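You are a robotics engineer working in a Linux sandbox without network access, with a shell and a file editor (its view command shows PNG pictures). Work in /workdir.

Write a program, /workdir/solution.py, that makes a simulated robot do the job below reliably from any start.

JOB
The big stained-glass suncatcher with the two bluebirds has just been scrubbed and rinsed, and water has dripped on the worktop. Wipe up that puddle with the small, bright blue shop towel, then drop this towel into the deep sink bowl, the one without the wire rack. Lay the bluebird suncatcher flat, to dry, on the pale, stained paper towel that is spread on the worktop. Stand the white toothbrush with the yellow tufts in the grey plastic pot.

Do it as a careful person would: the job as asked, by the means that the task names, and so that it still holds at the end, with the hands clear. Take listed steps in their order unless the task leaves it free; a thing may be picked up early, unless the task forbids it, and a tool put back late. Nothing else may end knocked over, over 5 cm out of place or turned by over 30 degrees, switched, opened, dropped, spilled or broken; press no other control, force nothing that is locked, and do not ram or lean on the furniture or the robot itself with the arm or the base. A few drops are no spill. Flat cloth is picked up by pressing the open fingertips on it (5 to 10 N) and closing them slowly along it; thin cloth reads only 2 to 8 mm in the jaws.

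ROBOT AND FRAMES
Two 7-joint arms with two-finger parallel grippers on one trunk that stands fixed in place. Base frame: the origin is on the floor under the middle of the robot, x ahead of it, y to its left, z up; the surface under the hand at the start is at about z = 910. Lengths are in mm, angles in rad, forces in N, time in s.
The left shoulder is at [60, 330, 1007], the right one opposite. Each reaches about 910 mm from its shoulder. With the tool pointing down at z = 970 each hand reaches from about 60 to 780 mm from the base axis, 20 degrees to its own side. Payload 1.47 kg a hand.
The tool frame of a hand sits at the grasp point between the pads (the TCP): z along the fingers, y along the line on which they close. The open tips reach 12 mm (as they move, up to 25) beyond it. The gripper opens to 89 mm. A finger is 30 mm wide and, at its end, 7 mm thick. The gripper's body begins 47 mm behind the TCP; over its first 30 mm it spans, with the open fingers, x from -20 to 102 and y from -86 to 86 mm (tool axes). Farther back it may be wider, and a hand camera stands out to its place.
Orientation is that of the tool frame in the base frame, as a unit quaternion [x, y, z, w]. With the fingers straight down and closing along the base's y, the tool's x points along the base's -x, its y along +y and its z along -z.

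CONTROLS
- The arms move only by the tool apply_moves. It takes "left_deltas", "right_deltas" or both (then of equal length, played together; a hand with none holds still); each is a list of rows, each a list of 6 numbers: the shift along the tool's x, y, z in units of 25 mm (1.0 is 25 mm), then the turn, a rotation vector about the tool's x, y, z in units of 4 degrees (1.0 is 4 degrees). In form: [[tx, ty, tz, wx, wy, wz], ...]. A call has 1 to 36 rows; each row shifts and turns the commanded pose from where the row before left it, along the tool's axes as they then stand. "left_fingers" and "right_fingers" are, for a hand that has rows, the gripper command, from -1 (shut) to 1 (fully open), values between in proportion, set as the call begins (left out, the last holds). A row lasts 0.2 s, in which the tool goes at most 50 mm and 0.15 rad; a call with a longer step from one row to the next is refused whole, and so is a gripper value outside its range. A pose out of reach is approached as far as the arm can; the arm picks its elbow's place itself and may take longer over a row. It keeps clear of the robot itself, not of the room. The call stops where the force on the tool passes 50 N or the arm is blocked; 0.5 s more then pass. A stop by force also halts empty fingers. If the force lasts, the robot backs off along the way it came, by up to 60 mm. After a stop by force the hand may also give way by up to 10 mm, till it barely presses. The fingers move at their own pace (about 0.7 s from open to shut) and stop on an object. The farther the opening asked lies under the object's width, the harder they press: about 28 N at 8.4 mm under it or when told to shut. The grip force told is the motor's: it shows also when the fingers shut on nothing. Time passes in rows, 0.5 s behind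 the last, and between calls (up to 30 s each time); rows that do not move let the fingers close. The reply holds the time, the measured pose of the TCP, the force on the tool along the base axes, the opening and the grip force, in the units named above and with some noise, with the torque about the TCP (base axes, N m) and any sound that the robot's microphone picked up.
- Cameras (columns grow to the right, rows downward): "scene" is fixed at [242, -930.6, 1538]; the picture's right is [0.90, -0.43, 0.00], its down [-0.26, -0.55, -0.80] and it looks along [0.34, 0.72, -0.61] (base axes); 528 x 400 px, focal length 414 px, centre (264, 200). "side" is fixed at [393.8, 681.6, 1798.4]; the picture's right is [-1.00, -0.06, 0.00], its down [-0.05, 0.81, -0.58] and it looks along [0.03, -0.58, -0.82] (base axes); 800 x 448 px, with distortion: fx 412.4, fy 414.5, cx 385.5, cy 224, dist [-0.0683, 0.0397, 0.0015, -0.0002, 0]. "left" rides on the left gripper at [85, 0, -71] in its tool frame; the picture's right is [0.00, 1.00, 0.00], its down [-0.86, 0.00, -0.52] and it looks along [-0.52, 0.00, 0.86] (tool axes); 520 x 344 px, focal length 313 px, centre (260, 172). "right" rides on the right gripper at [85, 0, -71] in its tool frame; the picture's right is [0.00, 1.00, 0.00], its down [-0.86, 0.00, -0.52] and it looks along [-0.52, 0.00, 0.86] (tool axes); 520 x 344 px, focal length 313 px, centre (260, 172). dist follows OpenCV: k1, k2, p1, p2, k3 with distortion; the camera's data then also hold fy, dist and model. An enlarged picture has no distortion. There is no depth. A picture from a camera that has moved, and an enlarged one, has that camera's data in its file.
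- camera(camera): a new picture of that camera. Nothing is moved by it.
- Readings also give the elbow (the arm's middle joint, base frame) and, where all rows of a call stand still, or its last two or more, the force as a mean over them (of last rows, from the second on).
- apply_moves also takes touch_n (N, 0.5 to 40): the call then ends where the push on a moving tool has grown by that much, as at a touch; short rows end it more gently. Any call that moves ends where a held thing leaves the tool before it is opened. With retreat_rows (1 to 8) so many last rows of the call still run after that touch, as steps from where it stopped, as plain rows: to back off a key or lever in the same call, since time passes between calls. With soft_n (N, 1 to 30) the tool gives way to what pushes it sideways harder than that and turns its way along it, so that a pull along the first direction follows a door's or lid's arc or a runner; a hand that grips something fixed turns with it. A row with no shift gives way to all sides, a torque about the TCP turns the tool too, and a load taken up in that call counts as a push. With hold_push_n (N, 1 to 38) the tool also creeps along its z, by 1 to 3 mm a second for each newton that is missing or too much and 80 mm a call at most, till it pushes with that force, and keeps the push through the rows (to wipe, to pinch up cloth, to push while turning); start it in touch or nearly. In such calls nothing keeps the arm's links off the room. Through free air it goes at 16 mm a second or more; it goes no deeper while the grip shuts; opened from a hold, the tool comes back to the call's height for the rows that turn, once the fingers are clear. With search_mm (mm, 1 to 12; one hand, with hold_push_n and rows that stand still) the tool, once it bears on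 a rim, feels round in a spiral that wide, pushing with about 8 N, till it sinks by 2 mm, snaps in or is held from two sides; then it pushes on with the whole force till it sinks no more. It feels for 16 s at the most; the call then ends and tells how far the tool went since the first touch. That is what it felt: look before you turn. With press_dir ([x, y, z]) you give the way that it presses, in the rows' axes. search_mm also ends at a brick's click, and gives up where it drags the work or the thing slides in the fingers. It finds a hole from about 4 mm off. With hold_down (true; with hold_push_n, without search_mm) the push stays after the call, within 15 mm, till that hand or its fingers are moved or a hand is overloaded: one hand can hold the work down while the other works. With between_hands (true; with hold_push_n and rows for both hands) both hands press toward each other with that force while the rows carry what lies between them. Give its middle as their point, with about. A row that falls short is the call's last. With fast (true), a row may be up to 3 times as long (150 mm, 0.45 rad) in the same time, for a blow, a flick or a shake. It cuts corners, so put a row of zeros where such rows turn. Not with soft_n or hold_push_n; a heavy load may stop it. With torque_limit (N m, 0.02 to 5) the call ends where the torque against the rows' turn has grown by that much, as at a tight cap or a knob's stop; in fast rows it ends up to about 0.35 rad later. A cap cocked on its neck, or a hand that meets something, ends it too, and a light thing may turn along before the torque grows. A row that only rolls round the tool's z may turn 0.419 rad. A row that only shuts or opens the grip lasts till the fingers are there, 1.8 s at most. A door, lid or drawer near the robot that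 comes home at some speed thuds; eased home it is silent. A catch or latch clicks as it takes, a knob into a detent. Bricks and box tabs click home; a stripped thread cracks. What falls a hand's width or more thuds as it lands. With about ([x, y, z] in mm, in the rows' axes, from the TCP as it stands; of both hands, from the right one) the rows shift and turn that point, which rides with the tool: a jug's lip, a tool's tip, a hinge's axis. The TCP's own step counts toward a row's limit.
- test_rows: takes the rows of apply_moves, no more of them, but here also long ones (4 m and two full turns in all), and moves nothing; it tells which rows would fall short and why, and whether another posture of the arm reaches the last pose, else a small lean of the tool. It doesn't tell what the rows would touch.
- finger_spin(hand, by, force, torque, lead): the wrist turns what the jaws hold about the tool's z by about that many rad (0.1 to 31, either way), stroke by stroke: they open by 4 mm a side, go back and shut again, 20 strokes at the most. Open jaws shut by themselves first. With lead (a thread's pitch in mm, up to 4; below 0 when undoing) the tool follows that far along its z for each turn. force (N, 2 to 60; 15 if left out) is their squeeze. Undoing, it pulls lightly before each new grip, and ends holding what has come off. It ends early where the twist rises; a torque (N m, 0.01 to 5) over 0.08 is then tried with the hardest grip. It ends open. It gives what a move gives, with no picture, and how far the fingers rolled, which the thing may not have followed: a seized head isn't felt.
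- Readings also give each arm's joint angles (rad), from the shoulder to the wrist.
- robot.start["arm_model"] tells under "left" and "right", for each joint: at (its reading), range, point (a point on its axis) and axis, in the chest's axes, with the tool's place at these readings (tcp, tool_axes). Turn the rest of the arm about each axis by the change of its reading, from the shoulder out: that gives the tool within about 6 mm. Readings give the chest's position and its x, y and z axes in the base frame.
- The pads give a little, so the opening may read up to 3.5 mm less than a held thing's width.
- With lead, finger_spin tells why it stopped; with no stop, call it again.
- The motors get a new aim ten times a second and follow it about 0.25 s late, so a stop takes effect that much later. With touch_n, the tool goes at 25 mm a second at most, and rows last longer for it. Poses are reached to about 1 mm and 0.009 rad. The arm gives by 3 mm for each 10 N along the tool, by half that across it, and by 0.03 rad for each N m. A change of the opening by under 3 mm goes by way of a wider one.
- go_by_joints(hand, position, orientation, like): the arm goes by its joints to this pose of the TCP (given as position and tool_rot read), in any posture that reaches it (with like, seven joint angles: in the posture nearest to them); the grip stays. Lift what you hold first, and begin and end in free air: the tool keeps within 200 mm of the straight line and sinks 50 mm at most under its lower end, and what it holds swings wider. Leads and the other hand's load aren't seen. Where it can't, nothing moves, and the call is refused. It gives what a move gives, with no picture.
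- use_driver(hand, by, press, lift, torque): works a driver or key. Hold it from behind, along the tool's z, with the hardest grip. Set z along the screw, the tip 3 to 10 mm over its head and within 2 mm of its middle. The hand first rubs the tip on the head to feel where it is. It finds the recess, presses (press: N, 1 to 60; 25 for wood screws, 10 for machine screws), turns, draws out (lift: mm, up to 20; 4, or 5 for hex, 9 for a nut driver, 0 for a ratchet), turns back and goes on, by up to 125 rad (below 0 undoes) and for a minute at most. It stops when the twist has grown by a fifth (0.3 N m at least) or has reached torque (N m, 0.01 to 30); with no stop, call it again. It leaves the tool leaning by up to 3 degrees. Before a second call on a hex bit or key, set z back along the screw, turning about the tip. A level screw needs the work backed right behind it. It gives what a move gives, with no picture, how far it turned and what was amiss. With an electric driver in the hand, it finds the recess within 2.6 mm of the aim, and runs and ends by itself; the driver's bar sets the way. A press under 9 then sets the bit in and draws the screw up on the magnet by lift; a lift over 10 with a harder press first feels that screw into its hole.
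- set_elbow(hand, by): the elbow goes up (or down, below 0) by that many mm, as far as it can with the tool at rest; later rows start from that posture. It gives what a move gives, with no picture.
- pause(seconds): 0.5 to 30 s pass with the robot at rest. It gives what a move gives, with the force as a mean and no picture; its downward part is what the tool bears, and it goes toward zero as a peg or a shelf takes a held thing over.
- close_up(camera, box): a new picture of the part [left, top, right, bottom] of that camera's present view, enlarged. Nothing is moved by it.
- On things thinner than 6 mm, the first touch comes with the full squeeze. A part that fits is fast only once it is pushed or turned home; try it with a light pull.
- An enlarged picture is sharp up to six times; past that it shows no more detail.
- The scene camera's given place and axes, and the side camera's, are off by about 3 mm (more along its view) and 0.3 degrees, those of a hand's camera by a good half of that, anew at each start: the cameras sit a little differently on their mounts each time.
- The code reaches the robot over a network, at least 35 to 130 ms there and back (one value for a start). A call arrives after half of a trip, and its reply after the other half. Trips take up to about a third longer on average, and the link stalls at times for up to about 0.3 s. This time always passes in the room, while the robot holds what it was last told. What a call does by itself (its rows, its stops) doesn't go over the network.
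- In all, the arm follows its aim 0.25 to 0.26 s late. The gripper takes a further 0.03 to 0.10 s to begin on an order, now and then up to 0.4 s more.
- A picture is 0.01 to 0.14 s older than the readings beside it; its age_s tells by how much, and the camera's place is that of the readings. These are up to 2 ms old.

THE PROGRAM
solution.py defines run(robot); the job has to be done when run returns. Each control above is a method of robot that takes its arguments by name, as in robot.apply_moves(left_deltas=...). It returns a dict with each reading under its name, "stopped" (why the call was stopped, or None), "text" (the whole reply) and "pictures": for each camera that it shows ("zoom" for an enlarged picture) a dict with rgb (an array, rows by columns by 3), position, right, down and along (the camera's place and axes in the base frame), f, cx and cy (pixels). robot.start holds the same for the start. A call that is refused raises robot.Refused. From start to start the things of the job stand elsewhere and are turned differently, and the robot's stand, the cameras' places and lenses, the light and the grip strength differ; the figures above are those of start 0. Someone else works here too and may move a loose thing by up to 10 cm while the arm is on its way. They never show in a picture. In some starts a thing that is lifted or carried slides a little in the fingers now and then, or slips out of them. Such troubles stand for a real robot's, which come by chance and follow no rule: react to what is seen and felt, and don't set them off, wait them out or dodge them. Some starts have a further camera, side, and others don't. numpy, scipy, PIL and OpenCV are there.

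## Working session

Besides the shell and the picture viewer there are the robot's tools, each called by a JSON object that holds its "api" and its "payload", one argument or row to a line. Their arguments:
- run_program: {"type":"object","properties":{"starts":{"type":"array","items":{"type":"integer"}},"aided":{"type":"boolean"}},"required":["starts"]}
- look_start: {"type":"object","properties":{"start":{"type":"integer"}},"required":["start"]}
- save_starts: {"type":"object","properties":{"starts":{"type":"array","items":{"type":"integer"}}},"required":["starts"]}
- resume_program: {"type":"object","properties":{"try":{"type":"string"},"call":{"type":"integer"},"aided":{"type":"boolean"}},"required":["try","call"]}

Start 0 reads:
time: 0.0
left_position: [356.1, 162.8, 1181.3]
left_tool_rot: [0.0, 1.0, 0.0, 0.0]
left_wrist_force: [-0.2, -0.2, -0.4]
left_torque: [-0.02, 0.01, -0.01]
left_width: 88.7
left_grasp_force: 0.1
left_joint angles: [1.176, -0.452, -0.452, 1.796, -0.195, 1.754, -2.412]
left_elbow: [49.6, 418.0, 1293.5]
right_position: [348.8, -177.6, 1161.6]
right_tool_rot: [0.0, 1.0, 0.0, 0.0]
right_wrist_force: [0.2, -0.8, -0.3]
right_torque: [-0.01, -0.01, -0.01]
right_width: 88.8
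right_grasp_force: 0.0
right_joint angles: [1.215, -0.539, -0.476, 1.904, -0.241, 1.723, -2.381]
right_elbow: [45.9, -441.5, 1280.2]
chest position: [-0.0, 0.0, 1006.9]
chest axes: [[1.0, -0.0002, 0.0], [0.0002, 1.0, 0.0], [0.0, 0.0, 1.0]]
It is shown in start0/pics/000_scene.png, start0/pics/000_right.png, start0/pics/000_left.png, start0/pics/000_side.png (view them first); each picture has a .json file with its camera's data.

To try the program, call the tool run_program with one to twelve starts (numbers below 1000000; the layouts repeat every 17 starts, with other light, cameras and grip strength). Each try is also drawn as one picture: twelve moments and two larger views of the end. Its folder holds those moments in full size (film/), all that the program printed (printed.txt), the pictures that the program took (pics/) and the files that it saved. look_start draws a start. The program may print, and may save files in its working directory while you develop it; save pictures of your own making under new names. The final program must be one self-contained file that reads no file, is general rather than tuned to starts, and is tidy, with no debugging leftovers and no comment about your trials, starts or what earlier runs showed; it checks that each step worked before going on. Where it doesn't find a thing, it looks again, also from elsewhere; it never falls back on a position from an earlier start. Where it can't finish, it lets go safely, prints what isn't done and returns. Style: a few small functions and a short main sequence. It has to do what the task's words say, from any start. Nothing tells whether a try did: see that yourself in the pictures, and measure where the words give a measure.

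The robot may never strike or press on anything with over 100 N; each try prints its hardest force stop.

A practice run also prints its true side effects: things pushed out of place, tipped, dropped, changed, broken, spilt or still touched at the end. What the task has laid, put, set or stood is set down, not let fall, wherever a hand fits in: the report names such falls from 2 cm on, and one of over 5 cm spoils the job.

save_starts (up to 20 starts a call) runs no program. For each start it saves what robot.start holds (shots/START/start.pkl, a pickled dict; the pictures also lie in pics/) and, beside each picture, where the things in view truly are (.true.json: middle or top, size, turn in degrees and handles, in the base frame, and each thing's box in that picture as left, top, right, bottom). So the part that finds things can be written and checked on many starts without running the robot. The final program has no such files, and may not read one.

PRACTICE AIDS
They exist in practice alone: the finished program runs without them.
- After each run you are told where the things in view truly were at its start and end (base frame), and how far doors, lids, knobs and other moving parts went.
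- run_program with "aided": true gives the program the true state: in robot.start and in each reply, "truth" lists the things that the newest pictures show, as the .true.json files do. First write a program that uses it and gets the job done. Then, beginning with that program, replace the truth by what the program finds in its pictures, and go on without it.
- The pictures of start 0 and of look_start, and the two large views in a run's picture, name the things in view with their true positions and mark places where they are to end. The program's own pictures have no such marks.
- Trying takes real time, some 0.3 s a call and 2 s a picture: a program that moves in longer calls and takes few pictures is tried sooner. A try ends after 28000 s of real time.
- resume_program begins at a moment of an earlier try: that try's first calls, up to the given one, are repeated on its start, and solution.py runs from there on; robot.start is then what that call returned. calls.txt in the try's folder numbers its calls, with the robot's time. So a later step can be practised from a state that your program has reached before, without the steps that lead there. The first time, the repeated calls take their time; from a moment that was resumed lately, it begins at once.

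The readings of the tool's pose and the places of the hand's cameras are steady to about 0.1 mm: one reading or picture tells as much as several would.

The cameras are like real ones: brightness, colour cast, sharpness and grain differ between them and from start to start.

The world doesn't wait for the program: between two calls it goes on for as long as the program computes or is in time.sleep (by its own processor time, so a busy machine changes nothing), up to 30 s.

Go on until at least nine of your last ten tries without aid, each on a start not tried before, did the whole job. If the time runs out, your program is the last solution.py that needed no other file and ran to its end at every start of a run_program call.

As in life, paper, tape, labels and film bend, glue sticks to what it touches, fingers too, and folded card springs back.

```bash
cd /workdir; ls -laR . | head -50; nproc; free -g; python3 -c "import cv2, numpy, scipy; print(cv2.__version__, numpy.__version__, scipy.__version__)"; pip list 2>/dev/null | head -80
```

```text
.:
total 16
drwxr-xr-x  4 agent agent 4096 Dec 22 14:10 .
drwxr-xr-x 22 root  root  4096 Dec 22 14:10 ..
drwxr-xr-x  2 agent agent 4096 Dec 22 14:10 pics
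drwxr-xr-x  3 agent agent 4096 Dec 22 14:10 start0

./pics:
total 8
drwxr-xr-x 2 agent agent 4096 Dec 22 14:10 .
drwxr-xr-x 4 agent agent 4096 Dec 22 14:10 ..

./start0:
total 12
drwxr-xr-x 3 agent agent 4096 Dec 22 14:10 .
drwxr-xr-x 4 agent agent 4096 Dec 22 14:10 ..
drwxr-xr-x 2 agent agent 4096 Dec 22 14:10 pics

./start0/pics:
total 1532
drwxr-xr-x 2 agent agent   4096 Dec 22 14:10 .
drwxr-xr-x 3 agent agent   4096 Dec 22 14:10 ..
-rw-r--r-- 1 agent agent    193 Jan  1  1970 000_left.json
-rw-r--r-- 1 agent agent 322859 Jan  1  1970 000_left.png
-rw-r--r-- 1 agent agent    192 Jan  1  1970 000_right.json
-rw-r--r-- 1 agent agent 309378 Jan  1  1970 000_right.png
-rw-r--r-- 1 agent agent    197 Jan  1  1970 000_scene.json
-rw-r--r-- 1 agent agent 342225 Jan  1  1970 000_scene.png
-rw-r--r-- 1 agent agent    275 Jan  1  1970 000_side.json
-rw-r--r-- 1 agent agent 562260 Jan  1  1970 000_side.png
2
               total        used        free      shared  buff/cache   available
Mem:               3           0           3           0           0           3
Swap:              0           0           0
4.12.0 2.3.5 1.16.1
```

View /workdir/start0/pics/000_scene.png

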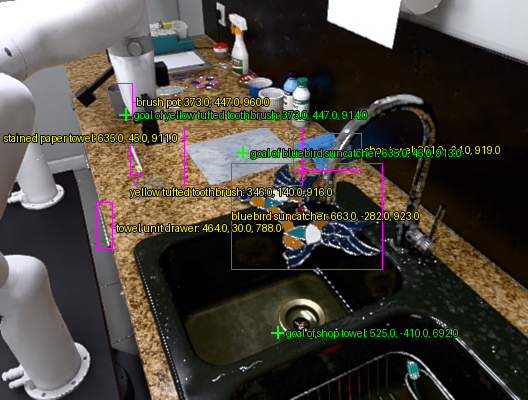

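View /workdir/start0/pics/000_side.png

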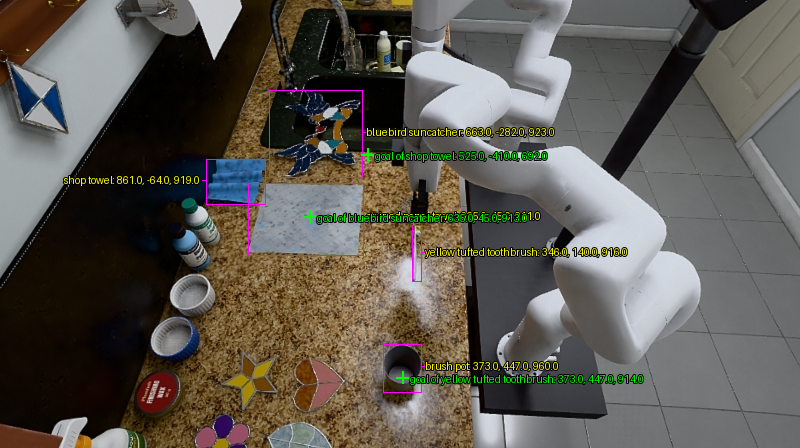

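View /workdir/start0/pics/000_left.png

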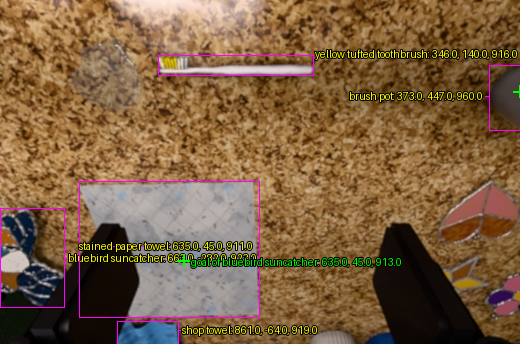

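View /workdir/start0/pics/000_right.png

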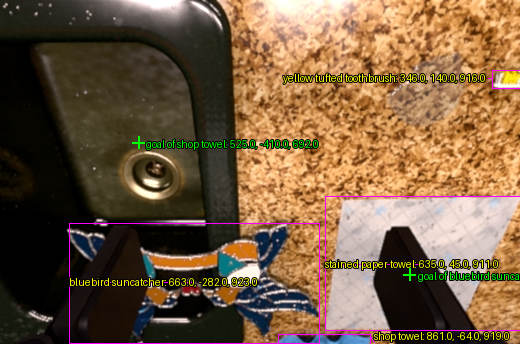

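{"api": "save_starts", "payload": {
  "starts": [0,1,2,3,4,5,6,7,8,9,10,11,12,13,14,15,16]
}}

```text
shots/0: start.pkl, pics/000_scene.true.json, pics/000_right.true.json, pics/000_left.true.json, pics/000_side.true.json
shots/1: start.pkl, pics/000_scene.true.json, pics/000_right.true.json, pics/000_left.true.json, pics/000_side.true.json
shots/2: start.pkl, pics/000_scene.true.json, pics/000_right.true.json, pics/000_left.true.json, pics/000_side.true.json
shots/3: start.pkl, pics/000_scene.true.json, pics/000_right.true.json, pics/000_left.true.json, pics/000_side.true.json
shots/4: start.pkl, pics/000_scene.true.json, pics/000_right.true.json, pics/000_left.true.json, pics/000_side.true.json
shots/5: start.pkl, pics/000_scene.true.json, pics/000_right.true.json, pics/000_left.true.json, pics/000_side.true.json
shots/6: start.pkl, pics/000_scene.true.json, pics/000_right.true.json, pics/000_left.true.json, pics/000_side.true.json
shots/7: start.pkl, pics/000_scene.true.json, pics/000_right.true.json, pics/000_left.true.json, pics/000_side.true.json
shots/8: start.pkl, pics/000_scene.true.json, pics/000_right.true.json, pics/000_left.true.json, pics/000_side.true.json
shots/9: start.pkl, pics/000_scene.true.json, pics/000_right.true.json, pics/000_left.true.json, pics/000_side.true.json
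shots/10: start.pkl, pics/000_scene.true.json, pics/000_right.true.json, pics/000_left.true.json, pics/000_side.true.json
shots/11: start.pkl, pics/000_scene.true.json, pics/000_right.true.json, pics/000_left.true.json, pics/000_side.true.json
shots/12: start.pkl, pics/000_scene.true.json, pics/000_right.true.json, pics/000_left.true.json, pics/000_side.true.json
shots/13: start.pkl, pics/000_scene.true.json, pics/000_right.true.json, pics/000_left.true.json, pics/000_side.true.json
shots/14: start.pkl, pics/000_scene.true.json, pics/000_right.true.json, pics/000_left.true.json, pics/000_side.true.json
shots/15: start.pkl, pics/000_scene.true.json, pics/000_right.true.json, pics/000_left.true.json, pics/000_side.true.json
shots/16: start.pkl, pics/000_scene.true.json, pics/000_right.true.json, pics/000_left.true.json, pics/000_side.true.json
```

```bash
cd /workdir; cat start0/pics/*.json; ls -R shots | head -40; python3 --version; python3 -c "import matplotlib; print(matplotlib.__version__)"; python3 -c "import sklearn"; python3 -c "import torch"; which gcc g++
```

```text
{"position": [270.6, 163.5, 1252.5], "right": [0.0006, 1.0, 0.0006], "down": [0.8552, -0.0008, 0.5183], "along": [0.5183, 0.0001, -0.8552], "f": 312.7, "cx": 260.0, "cy": 172.0, "age_s": 0.027}{"position": [264.0, -177.8, 1232.4], "right": [0.0008, 1.0, 0.0012], "down": [0.8554, -0.0013, 0.518], "along": [0.518, 0.0005, -0.8554], "f": 312.7, "cx": 260.0, "cy": 172.0, "age_s": 0.023}{"position": [242.0, -930.6, 1538.0], "right": [0.9037, -0.4281, 0.0], "down": [-0.2595, -0.5478, -0.7954], "along": [0.3405, 0.7188, -0.6061], "f": 414.4, "cx": 264.0, "cy": 200.0, "age_s": 0.028}{"position": [393.8, 681.6, 1798.4], "right": [-0.9983, -0.0578, 0.0], "down": [-0.0472, 0.815, -0.5775], "along": [0.0334, -0.5765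, -0.8164], "f": 412.4, "cx": 385.5, "cy": 224.0, "fy": 414.5, "dist": [-0.0683, 0.0397, 0.0015, -0.0002, 0], "model": "radial", "age_s": 0.032}shots:
0
1
10
11
12
13
14
15
16
2
3
4
5
6
7
8
9

shots/0:
pics
start.pkl

shots/0/pics:
000_left.json
000_left.png
000_left.true.json
000_right.json
000_right.png
000_right.true.json
000_scene.json
000_scene.png
000_scene.true.json
000_side.json
000_side.png
000_side.true.json

shots/1:
pics
start.pkl
Python 3.13.15Traceback (most recent call last):
  File "<string>", line 1, in <module>
    import matplotlib; print(matplotlib.__version__)
    ^^^^^^^^^^^^^^^^^
ModuleNotFoundError: No module named 'matplotlib'
Traceback (most recent call last):
  File "<string>", line 1, in <module>
    import sklearn
ModuleNotFoundError: No module named 'sklearn'
Traceback (most recent call last):
  File "<string>", line 1, in <module>
    import torch
ModuleNotFoundError: No module named 'torch'
which: no gcc in (/usr/local/sbin:/usr/local/bin:/usr/sbin:/usr/bin:/sbin:/bin)
which: no g++ in (/usr/local/sbin:/usr/local/bin:/usr/sbin:/usr/bin:/sbin:/bin)
```

```bash
cd /workdir; cat shots/0/pics/000_side.true.json; echo; cat shots/0/pics/000_left.true.json; echo; python3 -c "
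import pickle
s=pickle.load(open('shots/0/start.pkl','rb'))
for k,v in s.items():
    if k=='pictures':
        for c,p in v.items(): print(c,{a:(b if a!='rgb' else b.shape) for a,b in p.items()})
    else: print(k,repr(v))
"
```

```text
{"time_s": 0.0, "things": [{"name": "shop towel", "centre": [861.0, -64.0, 919.0], "corners": [[934.0, -127.0, 937.0], [931.0, 10.0, 925.0], [791.0, 14.0, 916.0], [796.0, -148.0, 922.0]], "top_z": 937.0, "own_corners": [[791.0, 14.0, 916.0], [796.0, -148.0, 922.0], [934.0, -127.0, 937.0], [931.0, 10.0, 925.0]], "lies_open": 0.82, "box": [206, 159, 265, 204]}, {"name": "deep sink bowl", "top": [525.0, -410.0, 692.0], "size": [233.0, 348.0], "yaw": -90.0}, {"name": "bluebird suncatcher", "centre": [663.0, -282.0, 923.0], "size": [391.0, 262.0, 5.0], "yaw": -88.0, "tilt": 0, "foot_top_z": [920.0, 925.0], "box": [269, 90, 362, 177]}, {"name": "stained paper towel", "centre": [635.0, 45.0, 911.0], "corners": [[777.0, -65.0, 912.0], [771.0, 162.0, 911.0], [493.0, 155.0, 910.0], [499.0, -72.0, 911.0]], "top_z": 912.0, "own_corners": [[493.0, 155.0, 910.0], [499.0, -72.0, 911.0], [777.0, -65.0, 912.0], [771.0, 162.0, 911.0]], "lies_open": 1.0, "box": [248, 183, 363, 255]}, {"name": "yellow tufted toothbrush", "centre": [346.0, 140.0, 916.0], "size": [12.0, 18.0, 159.0], "yaw": -91.0, "tilt": 89, "foot_top_z": [909.0, 922.0], "box": [412, 225, 421, 281]}, {"name": "brush pot", "top": [373.0, 447.0, 914.0], "size": [39.0, 39.0], "yaw": 73.0}, {"name": "brush pot", "centre": [373.0, 447.0, 960.0], "size": [74.0, 72.0, 100.0], "yaw": 73.0, "tilt": 0, "foot_top_z": [910.0, 1010.0], "box": [383, 344, 421, 392]}, {"name": "towel unit drawer", "centre": [464.0, 30.0, 788.0], "handles": [[217.0, 30.0, 804.0]], "moves": "slides", "axis": [-1.0, 0.0, 0.0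], "now": 0.0, "shut_open": [0.0, 475.0]}]}
{"time_s": 0.0, "things": [{"name": "shop towel", "centre": [861.0, -64.0, 919.0], "corners": [[934.0, -127.0, 937.0], [931.0, 10.0, 925.0], [791.0, 14.0, 916.0], [796.0, -148.0, 922.0]], "top_z": 937.0, "own_corners": [[791.0, 14.0, 916.0], [796.0, -148.0, 922.0], [934.0, -127.0, 937.0], [931.0, 10.0, 925.0]], "lies_open": 0.82, "box": [117, 321, 178, 344]}, {"name": "deep sink bowl", "top": [525.0, -410.0, 692.0], "size": [233.0, 348.0], "yaw": -90.0}, {"name": "bluebird suncatcher", "centre": [663.0, -282.0, 923.0], "size": [391.0, 262.0, 5.0], "yaw": -88.0, "tilt": 0, "foot_top_z": [920.0, 925.0], "box": [0, 208, 64, 307]}, {"name": "stained paper towel", "centre": [635.0, 45.0, 911.0], "corners": [[777.0, -65.0, 912.0], [771.0, 162.0, 911.0], [493.0, 155.0, 910.0], [499.0, -72.0, 911.0]], "top_z": 912.0, "own_corners": [[493.0, 155.0, 910.0], [499.0, -72.0, 911.0], [777.0, -65.0, 912.0], [771.0, 162.0, 911.0]], "lies_open": 1.0, "box": [79, 181, 259, 317]}, {"name": "yellow tufted toothbrush", "centre": [346.0, 140.0, 916.0], "size": [12.0, 18.0, 159.0], "yaw": -91.0, "tilt": 89, "foot_top_z": [909.0, 922.0], "box": [158, 55, 313, 75]}, {"name": "brush pot", "top": [373.0, 447.0, 914.0], "size": [39.0, 39.0], "yaw": 73.0}, {"name": "brush pot", "centre": [373.0, 447.0, 960.0], "size": [74.0, 72.0, 100.0], "yaw": 73.0, "tilt": 0, "foot_top_z": [910.0, 1010.0], "box": [489, 65, 520, 130]}, {"name": "towel unit drawer", "centre": [464.0, 30.0, 788.0], "handles": [[217.0, 30.0, 804.0]], "moves": "slides", "axis": [-1.0, 0.0, 0.0], "now": 0.0, "shut_open": [0.0, 475.0]}]}
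stopped None
text 'time: 0.0\nleft_position: [356.1, 162.8, 1181.3]\nleft_tool_rot: [0.0, 1.0, 0.0, 0.0]\nleft_wrist_force: [-0.2, -0.2, -0.4]\nleft_torque: [-0.02, 0.01, -0.01]\nleft_width: 88.7\nleft_grasp_force: 0.1\nleft_joint angles: [1.176, -0.452, -0.452, 1.796, -0.195, 1.754, -2.412]\nleft_elbow: [49.6, 418.0, 1293.5]\nright_position: [348.8, -177.6, 1161.6]\nright_tool_rot: [0.0, 1.0, 0.0, 0.0]\nright_wrist_force: [0.2, -0.8, -0.3]\nright_torque: [-0.01, -0.01, -0.01]\nright_width: 88.8\nright_grasp_force: 0.0\nright_joint angles: [1.215, -0.539, -0.476, 1.904, -0.241, 1.723, -2.381]\nright_elbow: [45.9, -441.5, 1280.2]\nchest position: [-0.0, 0.0, 1006.9]\nchest axes: [[1.0, -0.0002, 0.0], [0.0002, 1.0, 0.0], [0.0, 0.0, 1.0]]'
time 0.0
left_position [356.1, 162.8, 1181.3]
left_tool_rot [0.0, 1.0, 0.0, 0.0]
left_wrist_force [-0.2, -0.2, -0.4]
left_torque [-0.02, 0.01, -0.01]
left_width 88.7
left_grasp_force 0.1
left_joint angles [1.176, -0.452, -0.452, 1.796, -0.195, 1.754, -2.412]
left_elbow [49.6, 418.0, 1293.5]
right_position [348.8, -177.6, 1161.6]
right_tool_rot [0.0, 1.0, 0.0, 0.0]
right_wrist_force [0.2, -0.8, -0.3]
right_torque [-0.01, -0.01, -0.01]
right_width 88.8
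right_grasp_force 0.0
right_joint angles [1.215, -0.539, -0.476, 1.904, -0.241, 1.723, -2.381]
right_elbow [45.9, -441.5, 1280.2]
chest position [-0.0, 0.0, 1006.9]
chest axes [[1.0, -0.0002, 0.0], [0.0002, 1.0, 0.0], [0.0, 0.0, 1.0]]
scene {'position': array([ 242. , -930.6, 1538. ]), 'right': array([ 0.9037, -0.4281,  0.    ]), 'down': array([-0.2595, -0.5478, -0.7954]), 'along': array([ 0.3405,  0.7188, -0.6061]), 'f': 414.4, 'cx': 264.0, 'cy': 200.0, 'age_s': 0.028, 'rgb': (400, 528, 3)}
right {'position': array([ 264. , -177.8, 1232.4]), 'right': array([8.0e-04, 1.0e+00, 1.2e-03]), 'down': array([ 0.8554, -0.0013,  0.518 ]), 'along': array([ 5.180e-01,  5.000e-04, -8.554e-01]), 'f': 312.7, 'cx': 260.0, 'cy': 172.0, 'age_s': 0.023, 'rgb': (344, 520, 3)}
left {'position': array([ 270.6,  163.5, 1252.5]), 'right': array([6.e-04, 1.e+00, 6.e-04]), 'down': array([ 8.552e-01, -8.000e-04,  5.183e-01]), 'along': array([ 5.183e-01,  1.000e-04, -8.552e-01]), 'f': 312.7, 'cx': 260.0, 'cy': 172.0, 'age_s': 0.027, 'rgb': (344, 520, 3)}
side {'position': array([ 393.8,  681.6, 1798.4]), 'right': array([-0.9983, -0.0578,  0.    ]), 'down': array([-0.0472,  0.815 , -0.5775]), 'along': array([ 0.0334, -0.5765, -0.8164]), 'f': 412.4, 'cx': 385.5, 'cy': 224.0, 'fy': 414.5, 'dist': array([-0.0683,  0.0397,  0.0015, -0.0002,  0.    ]), 'model': 'radial', 'age_s': 0.032, 'rgb': (448, 800, 3)}
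arm_model {'left': {'at': [1.17688, -0.45117, -0.45221, 1.79577, -0.19495, 1.75318, -2.41274], 'range': [[-3.05433, 3.05433], [-2.02458, 2.05949], [-3.05433, 3.05433], [-0.05236, 3.15905], [-3.05433, 3.05433], [-1.65806, 3.10669], [-3.05433, 3.05433]], 'point': [[60.0, 330.0, 0.0], [60.0, 330.0, 0.0], [11.0, 448.0, 263.7], [48.5, 417.5, 284.3], [299.4, 213.6, 421.2], [299.4, 213.6, 421.2], [356.1, 162.9, 324.2]], 'axis': [[0.0, 0.0, -1.0], [0.9234, 0.3838, 0.0], [0.1673, -0.4026, -0.8999], [0.6797, 0.7083, -0.1905], [-0.7335, 0.655, -0.1815], [0.6661, 0.7458, -0.0001], [-0.0001, 0.0001, 1.0]], 'slides': [False, False, False, False, False, False, False], 'tcp': [356.1, 162.9, 174.4], 'tool_axes': [[-1.0, 0.0001, -0.0001], [0.0001, 1.0, -0.0001], [0.0001, -0.0001, -1.0]]}, 'right': {'at': [1.21457, -0.53983, -0.47682, 1.90415, -0.24086, 1.72194, -2.38098], 'range': [[-3.05433, 3.05433], [-2.02458, 2.05949], [-3.05433, 3.05433], [-0.05236, 3.15905], [-3.05433, 3.05433], [-1.65806, 3.10669], [-3.05433, 3.05433]], 'point': [[60.0, -330.0, 0.0], [60.0, -330.0, 0.0], [7.5, -471.1, 251.3], [44.0, -442.0, 275.3], [293.9, -229.9, 401.4], [293.9, -229.9, 401.4], [348.9, -177.5, 304.4]], 'axis': [[0.0, 0.0, 1.0], [-0.9372, 0.3488, 0.0], [-0.1793, -0.4817, 0.8578], [-0.6953, 0.6789, 0.2359], [0.7163, 0.6813, 0.1508], [-0.6892, 0.7246, 0.0001], [0.0001, 0.0003, -1.0]], 'slides': [False, False, False, False, False, False, False], 'tcp': [349.0, -177.5, 154.6], 'tool_axes': [[-1.0, 0.0002, -0.0001], [0.0002, 1.0, 0.0003], [0.0001, 0.0003, -1.0]]}}
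```

```bash
cd /workdir; cat > summ.py <<'E'
import pickle,json,glob,sys
import numpy as np
for i in range(17):
    s=pickle.load(open(f'shots/{i}/start.pkl','rb'))
    th={}
    for f in glob.glob(f'shots/{i}/pics/*.true.json'):
        for t in json.load(open(f))['things']:
            th[t['name']+('_top' if 'top' in t else '')]=t
    print('==',i,list(s['pictures']),s['left_position'],s['right_position'],s['chest position'], np.round(s['pictures']['scene']['position']), s['pictures']['scene']['f'],s['pictures']['left']['f'],s['pictures']['right']['f'])
    for k,t in th.items():
        print('   ',k,{a:b for a,b in t.items() if a not in('name','box','own_corners','moves','axis','now','shut_open')})
E
python3 summ.py | sed 's/\.0\b//g' | grep -v "brush pot_top" | cut -c1-220
```

```text
== 0 ['scene', 'right', 'left', 'side'] [356.1, 162.8, 1181.3] [348.8, -177.6, 1161.6] [-0, 0, 1006.9] [ 242. -931. 1538.] 414.4 312.7 312.7
    shop towel {'centre': [861, -64, 919], 'corners': [[934, -127, 937], [931, 10, 925], [791, 14, 916], [796, -148, 922]], 'top_z': 937, 'lies_open': 0.82}
    deep sink bowl_top {'top': [525, -410, 692], 'size': [233, 348], 'yaw': -90}
    bluebird suncatcher {'centre': [663, -282, 923], 'size': [391, 262, 5], 'yaw': -88, 'tilt': 0, 'foot_top_z': [920, 925]}
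    stained paper towel {'centre': [635, 45, 911], 'corners': [[777, -65, 912], [771, 162, 911], [493, 155, 910], [499, -72, 911]], 'top_z': 912, 'lies_open': 1}
    yellow tufted toothbrush {'centre': [346, 140, 916], 'size': [12, 18, 159], 'yaw': -91, 'tilt': 89, 'foot_top_z': [909, 922]}
    brush pot {'centre': [373, 447, 960], 'size': [74, 72, 100], 'yaw': 73, 'tilt': 0, 'foot_top_z': [910, 1010]}
    towel unit drawer {'centre': [464, 30, 788], 'handles': [[217, 30, 804]]}
== 1 ['scene', 'right', 'left', 'side'] [368.5, 132, 1235.8] [323.5, -220.7, 1188.2] [-0.2, -0, 1006.9] [ 302. -977. 1575.] 441 312.7 312.7
    shop towel {'centre': [911, -114, 919], 'corners': [[984, -177, 937], [981, -40, 925], [841, -36, 916], [846, -198, 922]], 'top_z': 937, 'lies_open': 0.82}
    deep sink bowl_top {'top': [575, -460, 692], 'size': [233, 348], 'yaw': -90}
    bluebird suncatcher {'centre': [713, -332, 923], 'size': [391, 262, 5], 'yaw': -88, 'tilt': 0, 'foot_top_z': [920, 925]}
    stained paper towel {'centre': [685, -5, 911], 'corners': [[827, -115, 912], [821, 112, 911], [543, 105, 910], [549, -122, 911]], 'top_z': 912, 'lies_open': 1}
    yellow tufted toothbrush {'centre': [396, 90, 916], 'size': [12, 18, 159], 'yaw': -91, 'tilt': 89, 'foot_top_z': [909, 922]}
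    brush pot {'centre': [415, 426, 960], 'size': [74, 72, 100], 'yaw': -62, 'tilt': 0, 'foot_top_z': [910, 1010]}
== 2 ['scene', 'right', 'left', 'side'] [381.3, 88.1, 1135.2] [356.6, -161.7, 1192.3] [-0, -0, 1007] [  74. -827. 1555.] 458.2 312.7 312.7
    shop towel {'centre': [861, -64, 919], 'corners': [[934, -127, 937], [931, 10, 925], [791, 14, 916], [796, -148, 922]], 'top_z': 937, 'lies_open': 0.82}
    deep sink bowl_top {'top': [525, -410, 692], 'size': [233, 348], 'yaw': -90}
    bluebird suncatcher {'centre': [663, -282, 923], 'size': [391, 262, 5], 'yaw': -88, 'tilt': 0, 'foot_top_z': [920, 925]}
    stained paper towel {'centre': [635, 45, 911], 'corners': [[777, -65, 912], [771, 162, 911], [493, 155, 910], [499, -72, 911]], 'top_z': 912, 'lies_open': 1}
    yellow tufted toothbrush {'centre': [346, 140, 916], 'size': [12, 18, 159], 'yaw': -91, 'tilt': 89, 'foot_top_z': [909, 922]}
    brush pot {'centre': [427, 193, 960], 'size': [74, 72, 100], 'yaw': -179, 'tilt': 0, 'foot_top_z': [910, 1010]}
    towel unit drawer {'centre': [464, 30, 788], 'handles': [[217, 30, 804]]}
== 3 ['scene', 'right', 'left', 'side'] [367, 136.7, 1174] [347.6, -180.3, 1189.6] [0.1, 0, 1006.9] [ 590.  478. 1782.] 427.9 312.7 312.7
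    shop towel {'centre': [861, -64, 919], 'corners': [[934, -127, 937], [931, 10, 925], [791, 14, 916], [796, -148, 922]], 'top_z': 937, 'lies_open': 0.82}
    deep sink bowl_top {'top': [525, -410, 692], 'size': [233, 348], 'yaw': -90}
    bluebird suncatcher {'centre': [663, -282, 923], 'size': [391, 262, 5], 'yaw': -88, 'tilt': 0, 'foot_top_z': [920, 925]}
    stained paper towel {'centre': [635, 45, 911], 'corners': [[777, -65, 912], [771, 162, 911], [493, 155, 910], [499, -72, 911]], 'top_z': 912, 'lies_open': 1}
    yellow tufted toothbrush {'centre': [346, 140, 916], 'size': [12, 18, 159], 'yaw': -91, 'tilt': 89, 'foot_top_z': [909, 922]}
    brush pot {'centre': [564, 302, 960], 'size': [74, 72, 100], 'yaw': -50, 'tilt': 0, 'foot_top_z': [910, 1010]}
    towel unit drawer {'centre': [464, 30, 788], 'handles': [[217, 30, 804]]}
== 4 ['scene', 'right', 'left', 'side'] [373.2, 118.2, 1183.2] [329.2, -211.9, 1232.4] [-0.1, 0.1, 1007.1] [ 322. -956. 1466.] 392.2 312.7 312.7
    shop towel {'centre': [861, -64, 919], 'corners': [[934, -127, 937], [931, 10, 925], [791, 14, 916], [796, -148, 922]], 'top_z': 937, 'lies_open': 0.82}
    deep sink bowl_top {'top': [525, -410, 692], 'size': [233, 348], 'yaw': -90}
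    bluebird suncatcher {'centre': [663, -282, 923], 'size': [391, 262, 5], 'yaw': -88, 'tilt': 0, 'foot_top_z': [920, 925]}
    stained paper towel {'centre': [635, 45, 911], 'corners': [[777, -65, 912], [771, 162, 911], [493, 155, 910], [499, -72, 911]], 'top_z': 912, 'lies_open': 1}
    yellow tufted toothbrush {'centre': [346, 140, 916], 'size': [12, 18, 159], 'yaw': -91, 'tilt': 89, 'foot_top_z': [909, 922]}
    brush pot {'centre': [600, 243, 960], 'size': [74, 72, 100], 'yaw': 171, 'tilt': 0, 'foot_top_z': [910, 1010]}
    towel unit drawer {'centre': [464, 30, 788], 'handles': [[217, 30, 804]]}
== 5 ['scene', 'right', 'left', 'side'] [313.6, 66.3, 1237.6] [339.5, -195.4, 1170.9] [-0.1, 0.1, 1006.8] [ 402.  468. 1720.] 411.7 312.7 312.7
    shop towel {'centre': [861, -64, 919], 'corners': [[934, -127, 937], [931, 10, 925], [791, 14, 916], [796, -148, 922]], 'top_z': 937, 'lies_open': 0.82}
    deep sink bowl_top {'top': [525, -410, 692], 'size': [233, 348], 'yaw': -90}
    bluebird suncatcher {'centre': [663, -282, 923], 'size': [391, 262, 5], 'yaw': -88, 'tilt': 0, 'foot_top_z': [920, 925]}
    stained paper towel {'centre': [635, 45, 911], 'corners': [[777, -65, 912], [771, 162, 911], [493, 155, 910], [499, -72, 911]], 'top_z': 912, 'lies_open': 1}
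    yellow tufted toothbrush {'centre': [346, 140, 916], 'size': [12, 18, 159], 'yaw': -91, 'tilt': 89, 'foot_top_z': [909, 922]}
    brush pot {'centre': [488, 219, 960], 'size': [74, 72, 100], 'yaw': 34, 'tilt': 0, 'foot_top_z': [910, 1010]}
== 6 ['scene', 'right', 'left', 'side'] [346.2, 182.9, 1176.2] [372.3, -121.5, 1236.3] [0, 0, 1007] [ 450.  617. 1607.] 456.3 312.7 312.7
    shop towel {'centre': [861, -14, 919], 'corners': [[934, -77, 937], [931, 60, 925], [791, 64, 916], [796, -98, 922]], 'top_z': 937, 'lies_open': 0.82}
    deep sink bowl_top {'top': [525, -360, 692], 'size': [233, 348], 'yaw': -90}
    bluebird suncatcher {'centre': [663, -232, 923], 'size': [391, 262, 5], 'yaw': -88, 'tilt': 0, 'foot_top_z': [920, 925]}
    stained paper towel {'centre': [635, 95, 911], 'corners': [[777, -15, 912], [771, 212, 911], [493, 205, 910], [499, -22, 911]], 'top_z': 912, 'lies_open': 1}
    yellow tufted toothbrush {'centre': [346, 190, 916], 'size': [12, 18, 159], 'yaw': -91, 'tilt': 89, 'foot_top_z': [909, 922]}
    brush pot {'centre': [493, 253, 960], 'size': [74, 72, 100], 'yaw': -179, 'tilt': 0, 'foot_top_z': [910, 1010]}
== 7 ['scene', 'right', 'left', 'side'] [347.2, 181.2, 1130.6] [369.3, -130.4, 1148.9] [-0.1, 0, 1007] [ 532.  608. 1856.] 467.5 312.7 312.7
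    shop towel {'centre': [861, -14, 919], 'corners': [[934, -76, 937], [931, 60, 925], [791, 64, 916], [796, -98, 922]], 'top_z': 937, 'lies_open': 0.82}
    deep sink bowl_top {'top': [525, -360, 692], 'size': [233, 348], 'yaw': -90}
    bluebird suncatcher {'centre': [663, -232, 923], 'size': [391, 262, 5], 'yaw': -88, 'tilt': 0, 'foot_top_z': [920, 925]}
    stained paper towel {'centre': [635, 95, 911], 'corners': [[777, -15, 912], [771, 212, 911], [493, 205, 910], [499, -22, 911]], 'top_z': 912, 'lies_open': 1}
    yellow tufted toothbrush {'centre': [346, 190, 916], 'size': [12, 18, 159], 'yaw': -91, 'tilt': 89, 'foot_top_z': [909, 922]}
    brush pot {'centre': [253, 407, 960], 'size': [74, 72, 100], 'yaw': -87, 'tilt': 0, 'foot_top_z': [910, 1010]}
    towel unit drawer {'centre': [464, 80, 788], 'handles': [[217, 80, 804]]}
    mixer tap spout {'centre': [702, -425, 1188], 'handles': [[580, -425, 1143]], 'pivot': [790, -425, 1010]}
== 8 ['scene', 'right', 'left', 'side'] [372.1, 121.4, 1226.6] [332.8, -206.2, 1222.1] [-0.1, 0, 1007.2] [ 116. -587. 1802.] 451.2 312.7 312.7
    shop towel {'centre': [861, -64, 919], 'corners': [[934, -127, 937], [931, 10, 925], [791, 14, 916], [796, -148, 922]], 'top_z': 937, 'lies_open': 0.82}
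    deep sink bowl_top {'top': [525, -410, 692], 'size': [233, 348], 'yaw': -90}
    bluebird suncatcher {'centre': [663, -282, 923], 'size': [391, 262, 5], 'yaw': -88, 'tilt': 0, 'foot_top_z': [920, 925]}
    stained paper towel {'centre': [635, 45, 911], 'corners': [[777, -65, 912], [771, 162, 911], [493, 155, 910], [499, -72, 911]], 'top_z': 912, 'lies_open': 1}
    yellow tufted toothbrush {'centre': [346, 140, 916], 'size': [12, 18, 159], 'yaw': -91, 'tilt': 89, 'foot_top_z': [909, 922]}
    brush pot {'centre': [403, 348, 960], 'size': [74, 72, 100], 'yaw': -150, 'tilt': 0, 'foot_top_z': [910, 1010]}
== 9 ['scene', 'right', 'left', 'side'] [370.8, 126.2, 1237.1] [313.9, -234, 1193.1] [-0, -0.1, 1007] [  431. -1220.  1790.] 502.4 312.7 312.7
    shop towel {'centre': [861, -114, 919], 'corners': [[934, -177, 937], [931, -40, 925], [791, -36, 916], [796, -198, 922]], 'top_z': 937, 'lies_open': 0.82}
    deep sink bowl_top {'top': [525, -460, 692], 'size': [233, 348], 'yaw': -90}
    bluebird suncatcher {'centre': [663, -332, 923], 'size': [391, 262, 5], 'yaw': -88, 'tilt': 0, 'foot_top_z': [920, 925]}
    stained paper towel {'centre': [635, -5, 911], 'corners': [[777, -115, 912], [771, 112, 911], [493, 105, 910], [499, -122, 911]], 'top_z': 912, 'lies_open': 1}
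    yellow tufted toothbrush {'centre': [346, 90, 916], 'size': [12, 18, 159], 'yaw': -91, 'tilt': 89, 'foot_top_z': [909, 922]}
== 10 ['scene', 'right', 'left', 'side'] [314.6, 61.6, 1237.2] [344.5, -186.2, 1147.3] [-0.1, 0.1, 1007.2] [ 285. -950. 1533.] 363 312.7 312.7
    shop towel {'centre': [861, -114, 919], 'corners': [[934, -177, 937], [931, -40, 925], [791, -36, 916], [796, -198, 922]], 'top_z': 937, 'lies_open': 0.82}
    deep sink bowl_top {'top': [525, -460, 692], 'size': [233, 348], 'yaw': -90}
    bluebird suncatcher {'centre': [663, -332, 923], 'size': [391, 262, 5], 'yaw': -88, 'tilt': 0, 'foot_top_z': [920, 925]}
    stained paper towel {'centre': [635, -5, 911], 'corners': [[777, -115, 912], [771, 112, 911], [493, 105, 910], [499, -122, 911]], 'top_z': 912, 'lies_open': 1}
    yellow tufted toothbrush {'centre': [346, 90, 916], 'size': [12, 18, 159], 'yaw': -91, 'tilt': 89, 'foot_top_z': [909, 922]}
    towel unit drawer {'centre': [464, -20, 788], 'handles': [[217, -20, 804]]}
== 11 ['scene', 'right', 'left', 'side'] [361.7, 150.9, 1237.3] [349, -177.3, 1229.5] [0, 0, 1007.2] [ 337. -870. 1576.] 375.6 312.7 312.7
    shop towel {'centre': [911, -64, 919], 'corners': [[984, -127, 937], [981, 10, 925], [841, 14, 916], [846, -148, 922]], 'top_z': 937, 'lies_open': 0.82}
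    deep sink bowl_top {'top': [575, -410, 692], 'size': [233, 348], 'yaw': -90}
    bluebird suncatcher {'centre': [713, -282, 923], 'size': [391, 262, 5], 'yaw': -88, 'tilt': 0, 'foot_top_z': [920, 925]}
    stained paper towel {'centre': [685, 45, 911], 'corners': [[827, -65, 912], [821, 162, 911], [543, 155, 910], [549, -72, 911]], 'top_z': 912, 'lies_open': 1}
    yellow tufted toothbrush {'centre': [396, 140, 916], 'size': [12, 18, 159], 'yaw': -91, 'tilt': 89, 'foot_top_z': [909, 922]}
    brush pot {'centre': [681, 262, 960], 'size': [74, 72, 100], 'yaw': -109, 'tilt': 0, 'foot_top_z': [910, 1010]}
== 12 ['scene', 'right', 'left', 'side'] [372.7, 120, 1197] [343, -188.7, 1228.2] [-0, 0.1, 1007.1] [ 205. -789. 1635.] 396 312.7 312.7
    shop towel {'centre': [861, -64, 919], 'corners': [[934, -127, 937], [931, 10, 925], [791, 14, 916], [796, -148, 922]], 'top_z': 937, 'lies_open': 0.82}
    deep sink bowl_top {'top': [525, -410, 692], 'size': [233, 348], 'yaw': -90}
    bluebird suncatcher {'centre': [663, -282, 923], 'size': [391, 262, 5], 'yaw': -88, 'tilt': 0, 'foot_top_z': [920, 925]}
    stained paper towel {'centre': [635, 45, 911], 'corners': [[777, -65, 912], [771, 162, 911], [493, 155, 910], [499, -72, 911]], 'top_z': 912, 'lies_open': 1}
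    yellow tufted toothbrush {'centre': [346, 140, 916], 'size': [12, 18, 159], 'yaw': -91, 'tilt': 89, 'foot_top_z': [909, 922]}
    brush pot {'centre': [657, 264, 960], 'size': [74, 72, 100], 'yaw': -76, 'tilt': 0, 'foot_top_z': [910, 1010]}
    towel unit drawer {'centre': [464, 30, 788], 'handles': [[217, 30, 804]]}
== 13 ['scene', 'right', 'left', 'side'] [458.6, 62.2, 1233.1] [338, -197.7, 1145.5] [0.1, 0, 1007] [ 195. -978. 1450.] 426.5 312.7 312.7
    shop towel {'centre': [861, -114, 919], 'corners': [[934, -177, 937], [931, -40, 925], [791, -36, 916], [796, -198, 922]], 'top_z': 937, 'lies_open': 0.82}
    deep sink bowl_top {'top': [525, -460, 692], 'size': [233, 348], 'yaw': -90}
    bluebird suncatcher {'centre': [663, -332, 923], 'size': [391, 262, 5], 'yaw': -88, 'tilt': 0, 'foot_top_z': [920, 925]}
    stained paper towel {'centre': [635, -5, 911], 'corners': [[777, -115, 912], [771, 112, 911], [493, 105, 910], [499, -122, 911]], 'top_z': 912, 'lies_open': 1}
    yellow tufted toothbrush {'centre': [346, 90, 916], 'size': [12, 18, 159], 'yaw': -91, 'tilt': 89, 'foot_top_z': [909, 922]}
    brush pot {'centre': [570, 171, 960], 'size': [74, 72, 100], 'yaw': 59, 'tilt': 0, 'foot_top_z': [910, 1010]}
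    towel unit drawer {'centre': [464, -20, 788], 'handles': [[217, -20, 804]]}
== 14 ['scene', 'right', 'left', 'side'] [364.5, 285.4, 1169.5] [376.3, -108.4, 1219.1] [-0.1, -0.1, 1007] [ 497. 1006. 1883.] 549.5 312.7 312.7
    shop towel {'centre': [911, 86, 919], 'corners': [[984, 23, 937], [981, 160, 925], [841, 164, 916], [846, 2, 922]], 'top_z': 937, 'lies_open': 0.82}
    deep sink bowl_top {'top': [575, -260, 692], 'size': [233, 348], 'yaw': -90}
    bluebird suncatcher {'centre': [713, -132, 923], 'size': [391, 262, 5], 'yaw': -88, 'tilt': 0, 'foot_top_z': [920, 925]}
    stained paper towel {'centre': [685, 195, 911], 'corners': [[827, 85, 912], [821, 312, 911], [543, 305, 910], [549, 78, 911]], 'top_z': 912, 'lies_open': 1}
    yellow tufted toothbrush {'centre': [396, 290, 916], 'size': [12, 18, 159], 'yaw': -91, 'tilt': 89, 'foot_top_z': [909, 922]}
    brush pot {'centre': [496, 418, 960], 'size': [74, 72, 100], 'yaw': 100, 'tilt': 0, 'foot_top_z': [910, 1010]}
    mixer tap spout {'centre': [752, -325, 1188], 'handles': [[630, -325, 1143]], 'pivot': [840, -325, 1010]}
== 15 ['scene', 'right', 'left', 'side'] [340.3, 193.9, 1188.4] [375.8, -111, 1220.9] [-0.1, -0, 1007] [ 598.  660. 1761.] 356.8 312.7 312.7
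    shop towel {'centre': [861, 36, 919], 'corners': [[934, -26, 937], [931, 110, 925], [791, 114, 916], [796, -48, 922]], 'top_z': 937, 'lies_open': 0.82}
    deep sink bowl_top {'top': [525, -310, 692], 'size': [233, 348], 'yaw': -90}
    bluebird suncatcher {'centre': [663, -182, 923], 'size': [391, 262, 5], 'yaw': -88, 'tilt': 0, 'foot_top_z': [920, 925]}
    stained paper towel {'centre': [635, 145, 911], 'corners': [[777, 35, 912], [771, 262, 911], [493, 255, 910], [499, 28, 911]], 'top_z': 912, 'lies_open': 1}
    yellow tufted toothbrush {'centre': [346, 240, 916], 'size': [12, 18, 159], 'yaw': -91, 'tilt': 89, 'foot_top_z': [909, 922]}
    brush pot {'centre': [342, 411, 960], 'size': [74, 72, 100], 'yaw': -39, 'tilt': 0, 'foot_top_z': [910, 1010]}
    mixer tap spout {'centre': [702, -375, 1188], 'handles': [[580, -375, 1143]], 'pivot': [790, -375, 1010]}
== 16 ['scene', 'right', 'left', 'side'] [317.8, -40.8, 1162.7] [280.8, -273.3, 1226.8] [-0.2, -0, 1007.1] [  479. -1438.  1802.] 507.9 312.7 312.7
    shop towel {'centre': [911, -314, 919], 'corners': [[984, -376, 937], [981, -240, 925], [841, -236, 916], [846, -398, 922]], 'top_z': 937, 'lies_open': 0.82}
    deep sink bowl_top {'top': [575, -659, 692], 'size': [233, 348], 'yaw': -90}
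    bluebird suncatcher {'centre': [713, -532, 923], 'size': [391, 262, 5], 'yaw': -88, 'tilt': 0, 'foot_top_z': [920, 925]}
    stained paper towel {'centre': [685, -205, 911], 'corners': [[827, -315, 912], [821, -88, 911], [543, -95, 910], [549, -322, 911]], 'top_z': 912, 'lies_open': 1}
    yellow tufted toothbrush {'centre': [396, -110, 916], 'size': [12, 18, 159], 'yaw': -91, 'tilt': 89, 'foot_top_z': [909, 922]}
    brush pot {'centre': [461, 125, 960], 'size': [74, 72, 100], 'yaw': 64, 'tilt': 0, 'foot_top_z': [910, 1010]}
```

```bash
cd /workdir; mkdir -p view; cat > mont.py <<'E'
import pickle,cv2,numpy as np
for cam in ['scene','left','right']:
    ims=[]
    for i in range(17):
        s=pickle.load(open(f'shots/{i}/start.pkl','rb'))
        im=np.ascontiguousarray(s['pictures'][cam]['rgb'][...,::-1]).copy()
        cv2.putText(im,str(i),(5,25),0,0.9,(0,255,0),2)
        ims.append(im)
    h,w=ims[0].shape[:2]
    ims=[cv2.resize(i,(w,h)) for i in ims]
    ims.append(np.zeros_like(ims[0]))
    for k in range(2):
        cv2.imwrite(f'view/m_{cam}{k}.png',np.vstack([np.hstack(ims[k*9+r*3:k*9+r*3+3]) for r in range(3)]))
E
python3 mont.py
```

```text
(no output)
```

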